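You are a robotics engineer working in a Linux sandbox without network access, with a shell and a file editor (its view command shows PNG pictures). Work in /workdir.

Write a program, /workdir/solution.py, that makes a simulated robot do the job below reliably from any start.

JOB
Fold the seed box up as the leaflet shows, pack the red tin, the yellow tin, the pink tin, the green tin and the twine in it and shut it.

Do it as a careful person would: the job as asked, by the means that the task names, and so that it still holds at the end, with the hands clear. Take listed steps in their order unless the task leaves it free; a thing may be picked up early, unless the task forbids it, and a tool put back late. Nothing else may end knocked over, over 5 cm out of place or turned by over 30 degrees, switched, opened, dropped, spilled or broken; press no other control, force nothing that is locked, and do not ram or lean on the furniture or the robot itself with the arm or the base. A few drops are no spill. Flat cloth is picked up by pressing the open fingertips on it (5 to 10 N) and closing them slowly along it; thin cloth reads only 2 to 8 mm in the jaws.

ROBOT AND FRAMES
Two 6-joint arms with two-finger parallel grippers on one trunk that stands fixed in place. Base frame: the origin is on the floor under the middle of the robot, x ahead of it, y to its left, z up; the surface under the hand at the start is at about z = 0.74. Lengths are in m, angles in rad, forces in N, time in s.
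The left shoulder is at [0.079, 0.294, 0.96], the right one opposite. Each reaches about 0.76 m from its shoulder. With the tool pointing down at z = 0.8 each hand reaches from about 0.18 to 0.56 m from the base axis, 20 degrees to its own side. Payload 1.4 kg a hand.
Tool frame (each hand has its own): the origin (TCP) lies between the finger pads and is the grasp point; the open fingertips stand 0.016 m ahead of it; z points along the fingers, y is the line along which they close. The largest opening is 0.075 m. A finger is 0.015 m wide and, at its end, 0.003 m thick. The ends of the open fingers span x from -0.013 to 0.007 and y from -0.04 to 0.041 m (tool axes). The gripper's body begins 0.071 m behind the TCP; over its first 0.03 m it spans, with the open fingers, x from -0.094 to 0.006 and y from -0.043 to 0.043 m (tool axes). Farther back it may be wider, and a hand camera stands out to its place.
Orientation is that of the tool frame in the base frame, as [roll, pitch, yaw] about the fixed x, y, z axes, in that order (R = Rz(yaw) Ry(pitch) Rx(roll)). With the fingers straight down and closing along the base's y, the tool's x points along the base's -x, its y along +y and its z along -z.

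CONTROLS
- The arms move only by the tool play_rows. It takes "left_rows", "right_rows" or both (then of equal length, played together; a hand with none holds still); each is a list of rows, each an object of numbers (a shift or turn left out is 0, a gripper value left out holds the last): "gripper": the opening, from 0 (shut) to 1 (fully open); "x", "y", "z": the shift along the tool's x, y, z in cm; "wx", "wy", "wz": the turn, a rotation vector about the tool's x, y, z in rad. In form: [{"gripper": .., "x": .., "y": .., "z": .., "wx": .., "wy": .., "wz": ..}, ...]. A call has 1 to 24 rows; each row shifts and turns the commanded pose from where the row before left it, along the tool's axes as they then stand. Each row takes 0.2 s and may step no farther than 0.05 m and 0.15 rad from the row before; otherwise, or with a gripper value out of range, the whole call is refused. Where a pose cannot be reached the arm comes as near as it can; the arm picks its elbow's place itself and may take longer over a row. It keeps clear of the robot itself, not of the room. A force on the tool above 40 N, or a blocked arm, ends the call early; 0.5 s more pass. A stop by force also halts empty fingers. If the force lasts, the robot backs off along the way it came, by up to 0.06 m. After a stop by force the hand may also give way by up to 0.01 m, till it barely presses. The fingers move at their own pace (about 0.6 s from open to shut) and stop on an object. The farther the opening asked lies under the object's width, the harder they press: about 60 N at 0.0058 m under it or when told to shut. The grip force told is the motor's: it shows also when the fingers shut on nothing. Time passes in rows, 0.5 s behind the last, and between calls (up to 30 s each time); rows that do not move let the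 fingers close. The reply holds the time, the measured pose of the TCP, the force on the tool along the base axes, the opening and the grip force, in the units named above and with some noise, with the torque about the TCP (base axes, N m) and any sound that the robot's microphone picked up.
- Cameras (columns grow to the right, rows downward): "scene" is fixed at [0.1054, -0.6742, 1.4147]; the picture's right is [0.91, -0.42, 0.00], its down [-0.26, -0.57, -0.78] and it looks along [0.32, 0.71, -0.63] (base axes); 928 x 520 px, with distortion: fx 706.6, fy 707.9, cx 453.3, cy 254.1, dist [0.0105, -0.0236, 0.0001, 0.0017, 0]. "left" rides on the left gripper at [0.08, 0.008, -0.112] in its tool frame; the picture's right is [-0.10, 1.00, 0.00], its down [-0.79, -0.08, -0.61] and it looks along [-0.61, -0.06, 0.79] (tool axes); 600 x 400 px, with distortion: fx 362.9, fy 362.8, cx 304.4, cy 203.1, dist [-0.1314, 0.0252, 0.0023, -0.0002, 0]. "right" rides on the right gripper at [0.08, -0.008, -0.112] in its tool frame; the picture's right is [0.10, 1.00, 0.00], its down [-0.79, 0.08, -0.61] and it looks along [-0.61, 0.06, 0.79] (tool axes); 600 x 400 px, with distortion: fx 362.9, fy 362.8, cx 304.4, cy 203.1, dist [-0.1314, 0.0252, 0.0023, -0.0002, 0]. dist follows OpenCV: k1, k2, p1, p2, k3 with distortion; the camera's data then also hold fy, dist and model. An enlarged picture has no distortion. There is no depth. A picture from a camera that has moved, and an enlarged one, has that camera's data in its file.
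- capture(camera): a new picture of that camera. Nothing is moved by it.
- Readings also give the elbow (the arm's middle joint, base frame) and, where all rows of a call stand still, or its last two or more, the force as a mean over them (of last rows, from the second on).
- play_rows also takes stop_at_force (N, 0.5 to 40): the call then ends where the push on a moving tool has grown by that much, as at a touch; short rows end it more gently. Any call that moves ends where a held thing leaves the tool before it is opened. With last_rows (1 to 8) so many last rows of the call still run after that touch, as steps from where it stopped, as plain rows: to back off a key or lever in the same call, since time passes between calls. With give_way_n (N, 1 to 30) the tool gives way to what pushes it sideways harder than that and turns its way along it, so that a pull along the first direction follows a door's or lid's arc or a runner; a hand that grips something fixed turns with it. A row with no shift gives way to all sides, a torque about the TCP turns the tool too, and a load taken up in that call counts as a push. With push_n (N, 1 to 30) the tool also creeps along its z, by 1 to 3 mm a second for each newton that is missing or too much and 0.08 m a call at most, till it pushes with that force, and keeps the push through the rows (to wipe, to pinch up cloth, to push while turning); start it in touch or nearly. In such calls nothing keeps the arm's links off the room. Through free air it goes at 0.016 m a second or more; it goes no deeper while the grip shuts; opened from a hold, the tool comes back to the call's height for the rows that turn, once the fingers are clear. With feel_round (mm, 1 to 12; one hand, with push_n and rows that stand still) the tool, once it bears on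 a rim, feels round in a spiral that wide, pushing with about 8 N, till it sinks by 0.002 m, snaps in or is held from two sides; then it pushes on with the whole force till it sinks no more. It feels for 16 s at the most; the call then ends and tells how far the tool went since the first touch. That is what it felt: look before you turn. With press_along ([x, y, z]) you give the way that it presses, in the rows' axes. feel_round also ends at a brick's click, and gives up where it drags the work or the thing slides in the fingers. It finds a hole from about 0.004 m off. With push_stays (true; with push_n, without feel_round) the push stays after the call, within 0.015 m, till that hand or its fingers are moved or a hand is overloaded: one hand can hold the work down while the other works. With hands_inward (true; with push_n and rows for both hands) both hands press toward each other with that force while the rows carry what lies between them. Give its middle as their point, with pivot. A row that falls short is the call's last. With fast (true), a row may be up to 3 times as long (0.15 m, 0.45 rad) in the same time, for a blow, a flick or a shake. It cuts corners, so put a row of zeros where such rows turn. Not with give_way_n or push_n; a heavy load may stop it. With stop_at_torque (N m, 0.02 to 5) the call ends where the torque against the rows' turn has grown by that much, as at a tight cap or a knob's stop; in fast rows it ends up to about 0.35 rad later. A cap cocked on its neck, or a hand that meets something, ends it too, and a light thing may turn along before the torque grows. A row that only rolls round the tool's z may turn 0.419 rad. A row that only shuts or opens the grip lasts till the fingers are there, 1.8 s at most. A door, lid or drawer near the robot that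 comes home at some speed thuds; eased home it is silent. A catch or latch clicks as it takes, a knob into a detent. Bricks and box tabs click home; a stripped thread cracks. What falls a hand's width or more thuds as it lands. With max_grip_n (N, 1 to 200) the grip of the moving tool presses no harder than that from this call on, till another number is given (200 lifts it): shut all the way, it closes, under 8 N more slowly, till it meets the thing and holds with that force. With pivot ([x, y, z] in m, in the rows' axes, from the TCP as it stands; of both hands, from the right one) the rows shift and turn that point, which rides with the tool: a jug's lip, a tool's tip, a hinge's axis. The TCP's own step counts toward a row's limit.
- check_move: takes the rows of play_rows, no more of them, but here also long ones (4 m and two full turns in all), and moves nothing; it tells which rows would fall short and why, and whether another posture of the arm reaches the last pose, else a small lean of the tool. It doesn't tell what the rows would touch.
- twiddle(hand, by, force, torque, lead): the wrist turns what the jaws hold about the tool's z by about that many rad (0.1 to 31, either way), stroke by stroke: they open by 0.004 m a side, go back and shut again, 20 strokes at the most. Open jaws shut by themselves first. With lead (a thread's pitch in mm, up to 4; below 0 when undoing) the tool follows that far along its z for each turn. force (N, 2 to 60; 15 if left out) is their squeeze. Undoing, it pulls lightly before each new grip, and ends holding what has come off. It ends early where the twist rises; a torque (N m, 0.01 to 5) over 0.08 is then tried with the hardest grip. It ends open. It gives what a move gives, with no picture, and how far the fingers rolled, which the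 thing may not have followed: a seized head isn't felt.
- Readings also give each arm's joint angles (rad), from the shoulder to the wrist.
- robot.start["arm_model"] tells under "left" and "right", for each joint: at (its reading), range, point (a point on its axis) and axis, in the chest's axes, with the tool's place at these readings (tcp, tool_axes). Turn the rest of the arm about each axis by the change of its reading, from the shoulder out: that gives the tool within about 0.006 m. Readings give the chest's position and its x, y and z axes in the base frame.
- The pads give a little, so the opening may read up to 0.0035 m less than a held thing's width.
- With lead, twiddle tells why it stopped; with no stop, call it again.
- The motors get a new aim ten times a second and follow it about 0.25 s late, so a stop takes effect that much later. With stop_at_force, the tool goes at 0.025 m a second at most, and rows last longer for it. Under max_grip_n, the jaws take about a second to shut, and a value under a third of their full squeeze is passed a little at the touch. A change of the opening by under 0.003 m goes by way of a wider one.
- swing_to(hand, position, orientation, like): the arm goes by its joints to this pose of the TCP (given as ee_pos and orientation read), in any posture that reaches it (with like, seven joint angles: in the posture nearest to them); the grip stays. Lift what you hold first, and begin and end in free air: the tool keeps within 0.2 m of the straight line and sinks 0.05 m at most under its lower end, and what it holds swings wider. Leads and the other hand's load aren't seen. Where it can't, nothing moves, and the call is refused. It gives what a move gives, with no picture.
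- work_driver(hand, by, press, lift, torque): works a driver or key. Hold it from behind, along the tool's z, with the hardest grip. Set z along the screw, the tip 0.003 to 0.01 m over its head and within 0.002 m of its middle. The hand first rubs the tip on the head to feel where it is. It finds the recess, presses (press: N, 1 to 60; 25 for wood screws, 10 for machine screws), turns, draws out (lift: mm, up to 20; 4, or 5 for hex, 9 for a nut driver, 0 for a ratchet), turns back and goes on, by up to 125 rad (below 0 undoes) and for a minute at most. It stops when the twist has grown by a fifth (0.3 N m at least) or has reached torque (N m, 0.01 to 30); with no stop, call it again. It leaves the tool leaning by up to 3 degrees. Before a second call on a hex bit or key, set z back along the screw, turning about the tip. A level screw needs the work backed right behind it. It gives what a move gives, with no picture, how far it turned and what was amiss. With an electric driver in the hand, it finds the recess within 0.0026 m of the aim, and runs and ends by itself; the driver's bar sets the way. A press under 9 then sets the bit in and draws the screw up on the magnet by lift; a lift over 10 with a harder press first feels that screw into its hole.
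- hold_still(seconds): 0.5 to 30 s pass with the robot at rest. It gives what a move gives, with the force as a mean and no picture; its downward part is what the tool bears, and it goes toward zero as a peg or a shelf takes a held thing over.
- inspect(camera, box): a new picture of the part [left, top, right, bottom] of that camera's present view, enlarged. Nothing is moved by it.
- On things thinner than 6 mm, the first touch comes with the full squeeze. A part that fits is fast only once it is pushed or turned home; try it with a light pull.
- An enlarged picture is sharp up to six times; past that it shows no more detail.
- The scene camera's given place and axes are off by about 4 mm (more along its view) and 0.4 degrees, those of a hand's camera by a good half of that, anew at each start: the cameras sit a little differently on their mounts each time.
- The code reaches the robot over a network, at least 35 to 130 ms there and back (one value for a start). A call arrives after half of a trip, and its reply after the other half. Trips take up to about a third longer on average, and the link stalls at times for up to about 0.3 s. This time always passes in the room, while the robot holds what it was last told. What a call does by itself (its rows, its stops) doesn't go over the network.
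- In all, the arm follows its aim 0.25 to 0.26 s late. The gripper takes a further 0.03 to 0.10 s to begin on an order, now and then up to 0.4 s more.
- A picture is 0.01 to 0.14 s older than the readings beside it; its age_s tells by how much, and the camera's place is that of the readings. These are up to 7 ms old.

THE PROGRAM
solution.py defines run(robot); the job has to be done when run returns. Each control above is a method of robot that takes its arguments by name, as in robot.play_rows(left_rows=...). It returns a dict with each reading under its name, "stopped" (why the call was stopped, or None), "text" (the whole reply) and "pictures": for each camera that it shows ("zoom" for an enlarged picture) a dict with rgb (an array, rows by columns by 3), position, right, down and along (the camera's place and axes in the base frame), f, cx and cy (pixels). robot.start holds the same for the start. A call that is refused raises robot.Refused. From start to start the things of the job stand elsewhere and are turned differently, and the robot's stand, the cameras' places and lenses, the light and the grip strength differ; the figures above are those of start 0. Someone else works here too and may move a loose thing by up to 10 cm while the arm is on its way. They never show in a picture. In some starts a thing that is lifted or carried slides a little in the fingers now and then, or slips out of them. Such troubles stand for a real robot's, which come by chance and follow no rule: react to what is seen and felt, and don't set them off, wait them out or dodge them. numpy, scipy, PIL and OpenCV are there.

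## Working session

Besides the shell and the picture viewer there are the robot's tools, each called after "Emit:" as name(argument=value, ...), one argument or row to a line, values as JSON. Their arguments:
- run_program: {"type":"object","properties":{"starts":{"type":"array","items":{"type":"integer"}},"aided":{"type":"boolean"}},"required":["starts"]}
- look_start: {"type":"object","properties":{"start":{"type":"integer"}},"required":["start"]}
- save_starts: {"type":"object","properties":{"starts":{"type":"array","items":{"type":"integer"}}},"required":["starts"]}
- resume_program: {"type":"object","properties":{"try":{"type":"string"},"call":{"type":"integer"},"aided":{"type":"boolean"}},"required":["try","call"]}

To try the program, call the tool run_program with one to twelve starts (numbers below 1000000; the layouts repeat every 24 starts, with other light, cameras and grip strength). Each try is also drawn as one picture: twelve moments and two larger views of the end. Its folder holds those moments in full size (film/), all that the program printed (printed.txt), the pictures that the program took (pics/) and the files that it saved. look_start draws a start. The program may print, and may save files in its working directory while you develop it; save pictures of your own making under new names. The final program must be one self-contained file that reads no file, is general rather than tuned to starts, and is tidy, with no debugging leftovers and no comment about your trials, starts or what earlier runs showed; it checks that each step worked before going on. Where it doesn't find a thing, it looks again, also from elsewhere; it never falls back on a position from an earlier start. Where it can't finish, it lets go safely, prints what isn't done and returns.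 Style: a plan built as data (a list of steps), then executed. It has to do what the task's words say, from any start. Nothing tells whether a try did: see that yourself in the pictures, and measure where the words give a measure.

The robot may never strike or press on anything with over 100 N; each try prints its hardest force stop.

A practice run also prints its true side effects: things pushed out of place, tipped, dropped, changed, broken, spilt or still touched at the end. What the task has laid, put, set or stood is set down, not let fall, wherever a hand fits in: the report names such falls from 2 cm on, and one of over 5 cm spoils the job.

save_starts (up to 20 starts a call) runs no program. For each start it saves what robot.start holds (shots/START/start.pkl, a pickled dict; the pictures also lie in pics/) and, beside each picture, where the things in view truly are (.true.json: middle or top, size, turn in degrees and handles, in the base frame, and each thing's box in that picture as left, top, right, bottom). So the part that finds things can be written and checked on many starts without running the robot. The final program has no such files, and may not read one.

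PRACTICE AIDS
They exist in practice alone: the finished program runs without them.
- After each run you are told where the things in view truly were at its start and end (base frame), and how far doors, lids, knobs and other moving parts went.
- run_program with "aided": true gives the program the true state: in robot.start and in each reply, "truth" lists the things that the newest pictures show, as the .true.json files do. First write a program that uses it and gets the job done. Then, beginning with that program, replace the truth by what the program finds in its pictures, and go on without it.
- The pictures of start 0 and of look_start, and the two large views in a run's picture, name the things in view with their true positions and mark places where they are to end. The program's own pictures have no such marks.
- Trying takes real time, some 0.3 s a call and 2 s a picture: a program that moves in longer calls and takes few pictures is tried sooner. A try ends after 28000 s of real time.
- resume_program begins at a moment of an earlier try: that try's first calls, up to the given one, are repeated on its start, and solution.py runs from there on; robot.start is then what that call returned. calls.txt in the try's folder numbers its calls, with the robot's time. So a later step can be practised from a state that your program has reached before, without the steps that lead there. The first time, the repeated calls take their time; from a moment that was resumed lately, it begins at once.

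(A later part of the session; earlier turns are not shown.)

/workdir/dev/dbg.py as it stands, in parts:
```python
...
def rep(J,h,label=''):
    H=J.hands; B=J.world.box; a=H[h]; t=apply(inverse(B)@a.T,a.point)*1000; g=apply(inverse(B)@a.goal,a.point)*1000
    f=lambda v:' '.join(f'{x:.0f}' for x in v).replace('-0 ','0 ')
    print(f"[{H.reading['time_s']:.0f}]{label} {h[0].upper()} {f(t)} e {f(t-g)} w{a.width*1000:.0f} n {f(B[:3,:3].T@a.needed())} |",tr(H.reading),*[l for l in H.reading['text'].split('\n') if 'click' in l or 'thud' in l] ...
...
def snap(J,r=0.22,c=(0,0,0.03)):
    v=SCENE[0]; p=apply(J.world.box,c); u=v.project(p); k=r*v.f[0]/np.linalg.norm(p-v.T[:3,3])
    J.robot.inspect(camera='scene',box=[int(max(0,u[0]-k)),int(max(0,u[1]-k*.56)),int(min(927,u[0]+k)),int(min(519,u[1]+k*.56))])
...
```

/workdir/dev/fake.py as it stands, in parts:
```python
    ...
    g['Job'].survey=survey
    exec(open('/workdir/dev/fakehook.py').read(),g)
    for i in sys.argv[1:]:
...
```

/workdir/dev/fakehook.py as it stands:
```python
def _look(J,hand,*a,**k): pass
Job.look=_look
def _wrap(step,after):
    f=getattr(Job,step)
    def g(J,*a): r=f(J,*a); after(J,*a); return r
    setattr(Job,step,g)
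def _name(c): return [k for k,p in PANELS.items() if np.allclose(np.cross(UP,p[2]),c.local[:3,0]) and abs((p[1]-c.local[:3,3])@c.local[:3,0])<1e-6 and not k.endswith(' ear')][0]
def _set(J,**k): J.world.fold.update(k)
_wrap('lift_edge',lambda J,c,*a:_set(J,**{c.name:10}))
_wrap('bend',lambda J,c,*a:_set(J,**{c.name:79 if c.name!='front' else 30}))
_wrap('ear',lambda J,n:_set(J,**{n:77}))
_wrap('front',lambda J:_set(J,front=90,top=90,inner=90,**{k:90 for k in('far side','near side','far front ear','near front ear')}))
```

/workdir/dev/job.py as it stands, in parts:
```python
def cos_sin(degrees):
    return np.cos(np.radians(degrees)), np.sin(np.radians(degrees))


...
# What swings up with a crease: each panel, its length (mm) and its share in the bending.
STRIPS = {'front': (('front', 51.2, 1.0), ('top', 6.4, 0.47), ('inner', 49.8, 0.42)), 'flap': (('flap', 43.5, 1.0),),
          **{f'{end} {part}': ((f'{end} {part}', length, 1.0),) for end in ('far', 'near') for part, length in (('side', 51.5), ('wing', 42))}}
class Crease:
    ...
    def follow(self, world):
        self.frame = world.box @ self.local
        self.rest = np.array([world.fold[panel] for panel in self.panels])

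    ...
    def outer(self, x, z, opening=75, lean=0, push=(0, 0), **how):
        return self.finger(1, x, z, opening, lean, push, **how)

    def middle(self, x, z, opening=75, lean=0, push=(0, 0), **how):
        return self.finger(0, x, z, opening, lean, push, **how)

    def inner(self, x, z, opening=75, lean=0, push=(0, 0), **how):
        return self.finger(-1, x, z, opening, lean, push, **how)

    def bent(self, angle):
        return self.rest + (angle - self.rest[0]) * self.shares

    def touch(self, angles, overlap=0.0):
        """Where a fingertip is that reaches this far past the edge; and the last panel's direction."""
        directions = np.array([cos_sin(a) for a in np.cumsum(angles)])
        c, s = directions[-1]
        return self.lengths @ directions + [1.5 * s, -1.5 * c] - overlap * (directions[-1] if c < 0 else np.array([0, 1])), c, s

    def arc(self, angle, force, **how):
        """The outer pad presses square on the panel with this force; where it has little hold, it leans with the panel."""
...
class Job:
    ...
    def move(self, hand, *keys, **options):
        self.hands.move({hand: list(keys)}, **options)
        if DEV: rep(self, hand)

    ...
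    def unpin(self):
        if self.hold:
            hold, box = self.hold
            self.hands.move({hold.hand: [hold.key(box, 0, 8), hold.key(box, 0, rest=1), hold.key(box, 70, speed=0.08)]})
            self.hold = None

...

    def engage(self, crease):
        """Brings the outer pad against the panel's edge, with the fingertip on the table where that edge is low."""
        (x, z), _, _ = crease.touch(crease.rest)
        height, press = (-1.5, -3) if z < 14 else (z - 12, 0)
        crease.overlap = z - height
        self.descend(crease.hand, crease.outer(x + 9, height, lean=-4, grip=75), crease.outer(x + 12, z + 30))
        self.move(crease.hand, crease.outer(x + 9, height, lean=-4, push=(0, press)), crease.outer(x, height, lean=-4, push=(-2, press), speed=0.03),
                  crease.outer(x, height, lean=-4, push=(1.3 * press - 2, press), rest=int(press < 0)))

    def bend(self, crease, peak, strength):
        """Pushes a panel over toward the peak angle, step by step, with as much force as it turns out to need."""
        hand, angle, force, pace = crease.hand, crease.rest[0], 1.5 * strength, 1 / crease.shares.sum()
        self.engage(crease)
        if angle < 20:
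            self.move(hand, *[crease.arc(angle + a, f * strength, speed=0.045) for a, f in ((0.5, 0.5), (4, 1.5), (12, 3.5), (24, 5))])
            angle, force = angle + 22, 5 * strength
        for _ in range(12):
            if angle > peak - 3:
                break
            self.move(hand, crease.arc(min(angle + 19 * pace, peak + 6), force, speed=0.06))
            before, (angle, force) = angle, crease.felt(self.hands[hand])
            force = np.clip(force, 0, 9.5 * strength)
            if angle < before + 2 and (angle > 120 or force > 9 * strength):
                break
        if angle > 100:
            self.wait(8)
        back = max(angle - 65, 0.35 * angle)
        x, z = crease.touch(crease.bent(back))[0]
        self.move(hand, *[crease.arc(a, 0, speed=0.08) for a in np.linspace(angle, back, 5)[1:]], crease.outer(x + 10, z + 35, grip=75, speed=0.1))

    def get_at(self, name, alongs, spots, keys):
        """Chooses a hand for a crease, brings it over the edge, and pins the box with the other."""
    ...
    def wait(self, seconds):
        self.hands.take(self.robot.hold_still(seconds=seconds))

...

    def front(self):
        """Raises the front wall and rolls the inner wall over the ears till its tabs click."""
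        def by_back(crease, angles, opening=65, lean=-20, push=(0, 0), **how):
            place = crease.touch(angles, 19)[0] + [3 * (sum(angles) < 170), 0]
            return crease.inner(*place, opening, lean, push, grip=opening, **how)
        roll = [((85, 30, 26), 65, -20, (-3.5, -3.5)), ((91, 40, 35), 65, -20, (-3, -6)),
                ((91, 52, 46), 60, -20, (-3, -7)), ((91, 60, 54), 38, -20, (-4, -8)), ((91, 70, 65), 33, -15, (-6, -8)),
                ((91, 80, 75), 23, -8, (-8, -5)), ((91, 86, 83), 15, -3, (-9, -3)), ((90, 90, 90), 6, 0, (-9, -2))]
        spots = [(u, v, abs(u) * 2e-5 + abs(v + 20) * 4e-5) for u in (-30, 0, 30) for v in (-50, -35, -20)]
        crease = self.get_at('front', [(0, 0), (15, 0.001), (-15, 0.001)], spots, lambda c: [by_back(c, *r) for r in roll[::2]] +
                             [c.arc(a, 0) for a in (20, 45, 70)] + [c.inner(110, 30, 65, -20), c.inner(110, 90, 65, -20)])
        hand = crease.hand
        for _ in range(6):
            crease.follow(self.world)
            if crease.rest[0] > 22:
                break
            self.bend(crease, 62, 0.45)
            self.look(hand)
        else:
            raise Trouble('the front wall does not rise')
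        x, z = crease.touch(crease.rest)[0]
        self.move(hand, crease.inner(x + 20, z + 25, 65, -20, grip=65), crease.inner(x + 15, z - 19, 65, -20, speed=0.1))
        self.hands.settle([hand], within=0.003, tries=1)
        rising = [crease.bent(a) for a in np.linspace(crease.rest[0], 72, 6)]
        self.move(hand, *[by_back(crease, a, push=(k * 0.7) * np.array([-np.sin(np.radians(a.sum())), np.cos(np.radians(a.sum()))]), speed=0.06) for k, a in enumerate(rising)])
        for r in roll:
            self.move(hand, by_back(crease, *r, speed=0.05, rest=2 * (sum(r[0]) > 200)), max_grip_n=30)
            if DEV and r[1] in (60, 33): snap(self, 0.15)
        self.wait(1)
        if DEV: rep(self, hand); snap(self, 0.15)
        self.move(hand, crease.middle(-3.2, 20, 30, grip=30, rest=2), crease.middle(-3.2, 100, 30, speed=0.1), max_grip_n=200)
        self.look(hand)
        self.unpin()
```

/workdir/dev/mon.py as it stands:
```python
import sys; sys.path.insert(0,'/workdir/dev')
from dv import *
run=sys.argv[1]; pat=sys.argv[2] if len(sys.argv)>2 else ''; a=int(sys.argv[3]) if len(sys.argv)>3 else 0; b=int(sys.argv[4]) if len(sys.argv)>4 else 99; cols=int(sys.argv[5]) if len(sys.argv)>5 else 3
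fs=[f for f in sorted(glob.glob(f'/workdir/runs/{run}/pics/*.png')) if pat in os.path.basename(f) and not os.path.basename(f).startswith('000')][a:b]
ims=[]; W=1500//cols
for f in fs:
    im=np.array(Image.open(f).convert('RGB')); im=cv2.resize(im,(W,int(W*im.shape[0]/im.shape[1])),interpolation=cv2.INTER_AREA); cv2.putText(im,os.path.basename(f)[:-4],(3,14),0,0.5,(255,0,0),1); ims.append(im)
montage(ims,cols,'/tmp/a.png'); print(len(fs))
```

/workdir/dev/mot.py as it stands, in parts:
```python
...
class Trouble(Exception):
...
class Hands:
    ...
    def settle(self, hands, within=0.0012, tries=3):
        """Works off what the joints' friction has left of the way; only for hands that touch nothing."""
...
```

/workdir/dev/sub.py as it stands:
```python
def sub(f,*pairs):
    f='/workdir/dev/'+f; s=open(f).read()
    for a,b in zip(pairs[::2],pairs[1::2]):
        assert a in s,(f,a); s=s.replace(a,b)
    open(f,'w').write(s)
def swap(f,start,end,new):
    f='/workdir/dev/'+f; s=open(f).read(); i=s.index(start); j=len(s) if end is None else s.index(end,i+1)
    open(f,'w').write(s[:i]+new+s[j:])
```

```bash
cd /workdir/dev; python3 - <<'E'
from sub import *
sub('job.py',"(('front', 51.2, 1.0), ('top', 6.4, 0.47), ('inner', 49.8, 0.42))","(('front', 51.2, 1.0), ('top', 6.4, 0.45), ('inner', 49.8, 0.42))",
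"        return self.rest + (angle - self.rest[0]) * self.shares\n","        change = (angle - self.rest[0]) * self.shares\n        return self.rest + np.r_[change[0], np.minimum(change[1:], 10)]\n",
"    def engage(self, crease):","    def engage(self, crease, depth=12):","(-1.5, -3) if z < 14 else (z - 12, 0)","(-1.5, -3) if z < depth + 2 else (z - depth, 0)",
"hand, angle, force, pace = crease.hand, crease.rest[0], 1.5 * strength, 1 / crease.shares.sum()","hand, angle, force, pace = crease.hand, crease.rest[0], 1.5 * strength, 19 if len(crease.rest) == 1 else 14",
"min(angle + 19 * pace, peak + 6)","min(angle + pace, peak + 6)")
swap('job.py',"    def front(self",None,'''    def front(self):
        """Raises the front wall and rolls the inner wall over the ears till its tabs click."""
        def held(crease, front, slope, force=0, **how):
            place = 57.6 * np.array(cos_sin(front)) + 32 * np.array(cos_sin(slope))
            return crease.middle(*place, 3, slope - 90, force * np.array(cos_sin(front - 90)), **how)

        def by_back(crease, angles, lean=-20, push=(0, 0), squeeze=-30, **how):
            place = crease.touch(angles, 19)[0] + [3 * (sum(angles) < 170), 0]
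            opening = 65 if sum(angles) < 170 else min(65, (1.5 - place[0]) / cos_sin(lean)[0] - squeeze)
            return crease.inner(*place, opening, lean, push, grip=opening, **how)
        roll = [((90, 10, 80), -20, (-1, -6.5), -25), ((90, 10, 95), -20, (-1, -6), -20), ((90, 10, 100), -20, (-1, -6), 0),
                ((90, 12, 115), -18, (-3, -6), 0), ((90, 25, 122), -12, (-4, -6), 0), ((90, 60, 105), -5, (-4, -5), 0),
                ((90, 90, 90), 0, (-5, -3), 4)]
        spots = [(u, v, abs(u) * 2e-5 + abs(v + 20) * 4e-5) for u in (-30, 0, 30) for v in (-50, -35, -20)]
        crease = self.get_at('front', [(0, 0), (15, 0.001), (-15, 0.001)], spots, lambda c: [by_back(c, *r) for r in roll[::2]] +
                             [c.arc(a, 0) for a in (20, 45, 70)] + [c.inner(110, 30, 65, -20), c.inner(110, 90, 65, -20)])
        hand = crease.hand
        for _ in range(7):
            crease.follow(self.world)
            if crease.rest[2] > 25:
                break
            if crease.rest[0] < 12:
                self.bend(crease, 45, 0.45)
            else:
                self.engage(crease, 18)
                self.move(hand, *[crease.arc(a, f, speed=0.06) for a, f in zip(np.linspace(crease.rest[0], 46, 4)[1:], (0.7, 1.4, 2))])
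                (x, z), _, _ = crease.touch(crease.bent(46), 18)
                self.move(hand, crease.outer(x, z, 20, -20, (-2, 1), grip=20), held(crease, 46, 68, -2, grip=0, rest=4), max_grip_n=50)
                self.move(hand, *[held(crease, *k, speed=0.06) for k in ((40, 68, 3), (30, 68, 4.5), (15, 70, 5))])
                self.move(hand, *[held(crease, *k, speed=0.06) for k in ((0, 75, 6), (0, 90, 7))])
                self.move(hand, *[held(crease, *k, speed=0.08) for k in ((15, 80, 2), (38, 80, 0))])
                self.move(hand, held(crease, 38, 80, grip=65, rest=2), crease.middle(75, 115, 65, -10, speed=0.1), max_grip_n=200)
            self.look(hand)
        else:
            raise Trouble('the front wall does not rise')
        x, z = crease.touch(crease.rest)[0]
        self.move(hand, crease.inner(x + 20, z + 25, 65, -20, grip=65), crease.inner(x + 15, z - 19, 65, -20, speed=0.1))
        self.hands.settle([hand], within=0.003, tries=1)
        rising = [crease.rest + s * ((88, 9, 70) - crease.rest) for s in np.linspace(0, 1, 6)]
        keys = [by_back(crease, a, push=k * np.array(cos_sin(a.sum() + 90)), speed=0.06) for k, a in enumerate(rising)]
        self.move(hand, *keys[:4])
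        self.move(hand, *keys[4:])
        for k, r in enumerate(roll):
            self.move(hand, by_back(crease, *r, speed=0.05, rest=2 * (k > 1)), max_grip_n=40)
            if DEV and k in (1, 4): snap(self, 0.15)
        self.wait(1)
        if DEV: rep(self, hand); snap(self, 0.15)
        self.move(hand, crease.middle(-3.2, 20, 30, grip=30, rest=2), crease.middle(-3.2, 100, 30, speed=0.1), max_grip_n=200)
        self.look(hand)
        self.unpin()
''')
sub('fakehook.py',"_wrap('ear'","_wrap('engage',lambda J,c,*a:a and _set(J,inner=42))\n_wrap('ear'")
E
./mk d1 && python3 fake.py 5 4 2>&1 | cut -c1-170 | grep -v "^--" | grep -A3 "front$\|Trace\|TROU"
```

```text
== 8 front
arrange 0.0183 {'name': 'front', 'along': 0, 'hand': 'left', 'flip': 1, 'pitch': 0, 'overlap': 12, 'length': 107.4} [0, -50] [ 0.   5.7 -8.2]
#### start 4
== 0 survey
--
== 8 front
arrange 0.0183 {'name': 'front', 'along': 0, 'hand': 'left', 'flip': 1, 'pitch': 0, 'overlap': 12, 'length': 107.4} [0, -50] [ 0.   5.7 -8.2]
```

Emit:
resume_program(
  try="024_start5",
  call=209,
  aided=true,
)

```text
start 5: the program ran to its end; ended at 445 s after 59 calls; force stops 0; side effects: none; picture: runs/028_start5/film.png
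truly, at the start (base frame, m): seed box middle [0.358, 0.067, 0.741], turned 172.0 degrees; red tin middle [0.574, -0.141, 0.755], turned 143.0 degrees; seed box inside top [0.357, 0.065, 0.743], turned 172.0 degrees; yellow tin middle [0.582, -0.076, 0.755], turned 160.0 degrees; pink tin middle [0.59, -0.01, 0.755], turned 177.0 degrees; green tin middle [0.598, 0.055, 0.755], turned -166.0 degrees; twine middle [0.606, 0.121, 0.756], turned 83.0 degrees; seed box front wall middle [0.371, 0.168, 0.741], turned to -0.0 degrees (shut 90.0, open 0.0); seed box wall top middle [0.375, 0.197, 0.741], turned to -0.0 degrees (shut 90.0, open 0.0); seed box inner wall middle [0.379, 0.225, 0.741], turned to -0.0 degrees (shut 90.0, open 0.0); seed box right front ear middle [0.25, 0.185, 0.741], turned to -0.0 degrees (shut 90.0, open 0.0); red sock middle [0.314, -0.519, 0.767]; seed box left front ear middle [0.492, 0.153, 0.741], turned to -0.0 degrees (shut 90.0, open 0.0); seed box right side middle [0.237, 0.083, 0.741], turned to 0.0 degrees (shut 90.0, open 0.0); dark wooden tray middle [0.378, -0.515, 0.76], turned -90.0 degrees; seed box left side middle [0.479, 0.051, 0.741], turned to 0.0 degrees (shut 90.0, open 0.0)
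truly, at the end (base frame, m): seed box middle [0.364, 0.084, 0.741], turned -179.0 degrees; red tin middle [0.574, -0.141, 0.755], turned 143.0 degrees; seed box inside top [0.364, 0.082, 0.743], turned -179.0 degrees; yellow tin middle [0.582, -0.076, 0.755], turned 160.0 degrees; pink tin middle [0.59, -0.01, 0.755], turned 177.0 degrees; green tin middle [0.598, 0.055, 0.755], turned -166.0 degrees; twine middle [0.606, 0.121, 0.756], turned 83.0 degrees; seed box inner wall middle [0.362, 0.189, 0.811], turned to 53.0 degrees (shut 90.0, open 0.0); seed box wall top middle [0.362, 0.194, 0.785], turned to 1.4 degrees (shut 90.0, open 0.0); seed box left back ear middle [0.439, 0.006, 0.772], turned to 77.8 degrees (shut 90.0, open 0.0); seed box back wall middle [0.366, -0.018, 0.742], turned to 0.2 degrees (shut 90.0, open 0.0); seed box right back ear middle [0.292, 0.004, 0.771], turned to 78.0 degrees (shut 90.0, open 0.0); seed box front wall middle [0.363, 0.176, 0.762], turned to 52.3 degrees (shut 90.0, open 0.0); seed box left front ear middle [0.436, 0.164, 0.772], turned to 79.6 degrees (shut 90.0, open 0.0); seed box right front ear middle [0.291, 0.161, 0.771], turned to 80.3 degrees (shut 90.0, open 0.0); seed box left side middle [0.465, 0.086, 0.767], turned to 79.8 degrees (shut 90.0, open 0.0)
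truly, parts that move: seed box front wall turns from 90 (shut) to 0 (open) degrees: -0 at the start, -0 to 93.3 on the way, 52.3 at the end; seed box wall top turns from 90 (shut) to 0 (open) degrees: -0 at the start, -0.9 to 14.1 on the way, 1.4 at the end; seed box inner wall turns from 90 (shut) to 0 (open) degrees: -0 at the start, -0.5 to 92.6 on the way, 53 at the end; seed box right front ear turns from 90 (shut) to 0 (open) degrees: -0 at the start, -0 to 116 on the way, 80.3 at the end; seed box left front ear turns from 90 (shut) to 0 (open) degrees: -0 at the start, -0 to 114 on the way, 79.6 at the end; seed box right side turns from 90 (shut) to 0 (open) degrees: 0 at the start, 0 to 80.8 on the way, 77.7 at the end; seed box left side turns from 90 (shut) to 0 (open) degrees: 0 at the start, 0 to 83.3 on the way, 79.8 at the end; seed box right back ear turns from 90 (shut) to 0 (open) degrees: 78.1 at the start, 78 to 78.1 on the way, 78 at the end
```

```bash
cd /workdir; dev/lg 028 5; python3 dev/mon.py 028_start5 zoom 0 3 3
```

```text
## 5
resume /workdir/runs/024_start5/ck_8_366.9.pkl 371.7
== 8 front
arrange 0.0183 {'name': 'front', 'along': 0, 'hand': 'left', 'flip': 1, 'pitch': 0, 'overlap': 12, 'length': 107.4} [0, -50] [ 0.   5.7 -8.2]
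look box 364 83 1 NBE=78 FBE=78 NFE=77 FFE=78 NS=81
[383] R -1 -55 -1 e -1 -5 -3 w0 n 0 1 -20 | FS=80
[391] L 3 158 57 e 3 -8 -0 w70 n 0 -2 -0 | front=4
[403] L -3 161 55 e -3 -1 -2 w66 n 0 -3 1 | inner=8 top=9 front=28
[404] L -3 147 72 e -3 -1 -1 w51 n 0 -2 1 | inner=9 top=10 front=38
[405] L -2 131 85 e -2 0 -1 w36 n 0 -2 1 | front=50 NFE=78
[407] L 1 185 74 e 1 -1 -2 w75 n 0 0 1 | inner=0 top=0 front=18 NFE=77
[415] L 2 137 69 e 2 0 0 w40 n 0 -2 0 | inner=6 top=7 front=49
[417] L 1 124 75 e 1 -5 3 w2 n 0 -1 0 | front=52 FS=78
[419] L 4 145 45 e 4 2 0 w2 n 0 1 -5 | box 364 84 1 inner=38 top=14 front=16
[420] L 3 135 30 e 3 1 -2 w2 n 0 0 -6 | inner=78 top=11 front=-0
[422] L 1 129 63 e 1 2 -4 w2 n 0 0 2 | inner=41 top=3 front=36
[424] L 0 153 116 e 0 1 1 w65 n 0 0 -1 | inner=37 NS=78 top=1 front=16
[428] L -2 94 76 e -2 1 -0 w65 n 0 -3 -2 | inner=62 top=8 front=53
[429] L -3 57 64 e -2 6 -2 w65 n 0 -3 -5 | top=12 inner=82 front=75 NFE=90 FFE=88 FS=76
[430] L -2 47 59 e -2 3 0 w61 n 0 -2 -7 | front=85 NFE=105 FFE=103 FS=77
[431] L -2 41 56 e -2 -4 5 w55 n 0 -1 -8 | top=10 front=91 NFE=113 FFE=111 FS=79
[432] L -3 43 53 e -3 -3 5 w37 n 1 -1 -8 | top=8 inner=85 front=93 NFE=116 FFE=114 FS=81
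[433] L -3 46 54 e -3 -4 14 w32 n 1 -5 -13 | top=7 inner=87
[435] L -2 50 53 e -2 -6 21 w26 n 1 -6 -17 | top=4 inner=91
[437] L -1 53 53 e -1 -9 28 w24 n 1 -6 -20 | FS=82
[438] L -1 58 52 e -1 -11 32 w23 n 1 -6 -20 | top=6
[440] L -1 58 52 e -1 -11 32 w22 n 1 -6 -20 | inner=93 FS=83
[442] L 0 74 103 e 0 1 3 w30 n 0 0 -2 | inner=53 top=1 front=52 NFE=80 FS=80 FFE=80
-- call 268 t 445 cpu 2
3
```

```bash
cd /workdir; ls; ls dev; wc -l dev/*.py; cat dev/box.py
```

```text
__pycache__
dev
pics
runs
shots
solution.py
start0
box.py
cam.py
d1.py
d2.py
dbg.py
dv.py
eyes.py
fake.py
fakehook.py
flat.py
job.py
kin.py
lg
mk
mon.py
mot.py
old
p1.py
p2.py
p3.py
scan.py
sub.py
world.py
   62 dev/box.py
   37 dev/cam.py
    6 dev/d1.py
   39 dev/d2.py
   65 dev/dbg.py
   35 dev/dv.py
   73 dev/eyes.py
   29 dev/fake.py
   13 dev/fakehook.py
  154 dev/flat.py
  383 dev/job.py
  120 dev/kin.py
    8 dev/mon.py
  202 dev/mot.py
   23 dev/p1.py
   26 dev/p2.py
   24 dev/p3.py
   25 dev/scan.py
    8 dev/sub.py
  153 dev/world.py
 1485 total
# The blank in its own frame (mm): u across it (far side positive), v toward the front wall, w up.
CARD = 0.003
MID = TABLE + CARD / 2


def mirrored(points):
    return [(-u, v) for u, v in points]


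def both_halves(points):
    return points + mirrored(points)[::-1]


def make_panels():
    panels = {
        'floor': (None, (0, 0), (1, 0), both_halves([(96.5, -76.5), (96.5, 76.5)])),
        'front': ('floor', (0, 76.6), (1, 0), both_halves([(97, 76.6), (97, 127.8)])),
        'top': ('front', (0, 127.8), (1, 0), both_halves([(93.5, 127.8), (93.5, 134.2)])),
        'inner': ('top', (0, 134.2), (1, 0), both_halves([(93.5, 134.2), (91.5, 184)])),
        'back': ('floor', (0, -76.6), (-1, 0), both_halves([(97, -127.8), (97, -76.6)])),
        'lid': ('back', (0, -127.8), (-1, 0), both_halves([(92.5, -271), (92.5, -127.8)])),
        'flap': ('lid', (0, -271), (-1, 0), both_halves([(74, -314.5), (86, -271)])),
    }
    ear = [(100, 73.3), (146, 73.3), (146, 114), (137, 132), (100, 132)]
    wing = [(92.5, -265), (134.5, -249), (134.5, -182), (123, -159), (109, -141.5), (92.5, -133.5)]
    for s, name in ((1, 'far'), (-1, 'near')):
        def put(points, t=1):
            return [(s * u, t * v) for u, v in points][::s * t]
        side = name + ' side'
        panels[side] = ('floor', (96.5 * s, 0), (0, -s), put([(96.5, -73.3), (148, -73.3), (148, 73.3), (96.5, 73.3)]))
        panels[name + ' front ear'] = (side, (0, 73.3), (1, 0), put(ear))
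        panels[name + ' back ear'] = (side, (0, -73.3), (-1, 0), put(ear, -1))
        panels[name + ' wing'] = ('lid', (92.5 * s, 0), (0, -s), put(wing))
    return {k: (parent, np.array([*p, 0]) / 1000, np.array([*a, 0.0]), np.array(outline, float) / 1000)
            for k, (parent, p, a, outline) in panels.items()}


PANELS = make_panels()


def panel_frames(T, angles):
    """The place of each panel's flat coordinates, for a box at T with these fold angles (rad)."""
    frames = {}
    for name, (parent, point, axis, _) in PANELS.items():
        if parent is None:
            frames[name] = T
        else:
            R = rot(axis, angles.get(name, 0.0))
            frames[name] = frames[parent] @ pose(R, point - R @ point)
    return frames


def box_frame(x, y, yaw):
    return pose(rz(yaw), [x, y, MID])


def moved(box, change):
    return box @ box_frame(*change) @ pose(np.eye(3), [0, 0, -MID])


def yaw_of(T):
    return np.arctan2(T[1, 0], T[0, 0])
```

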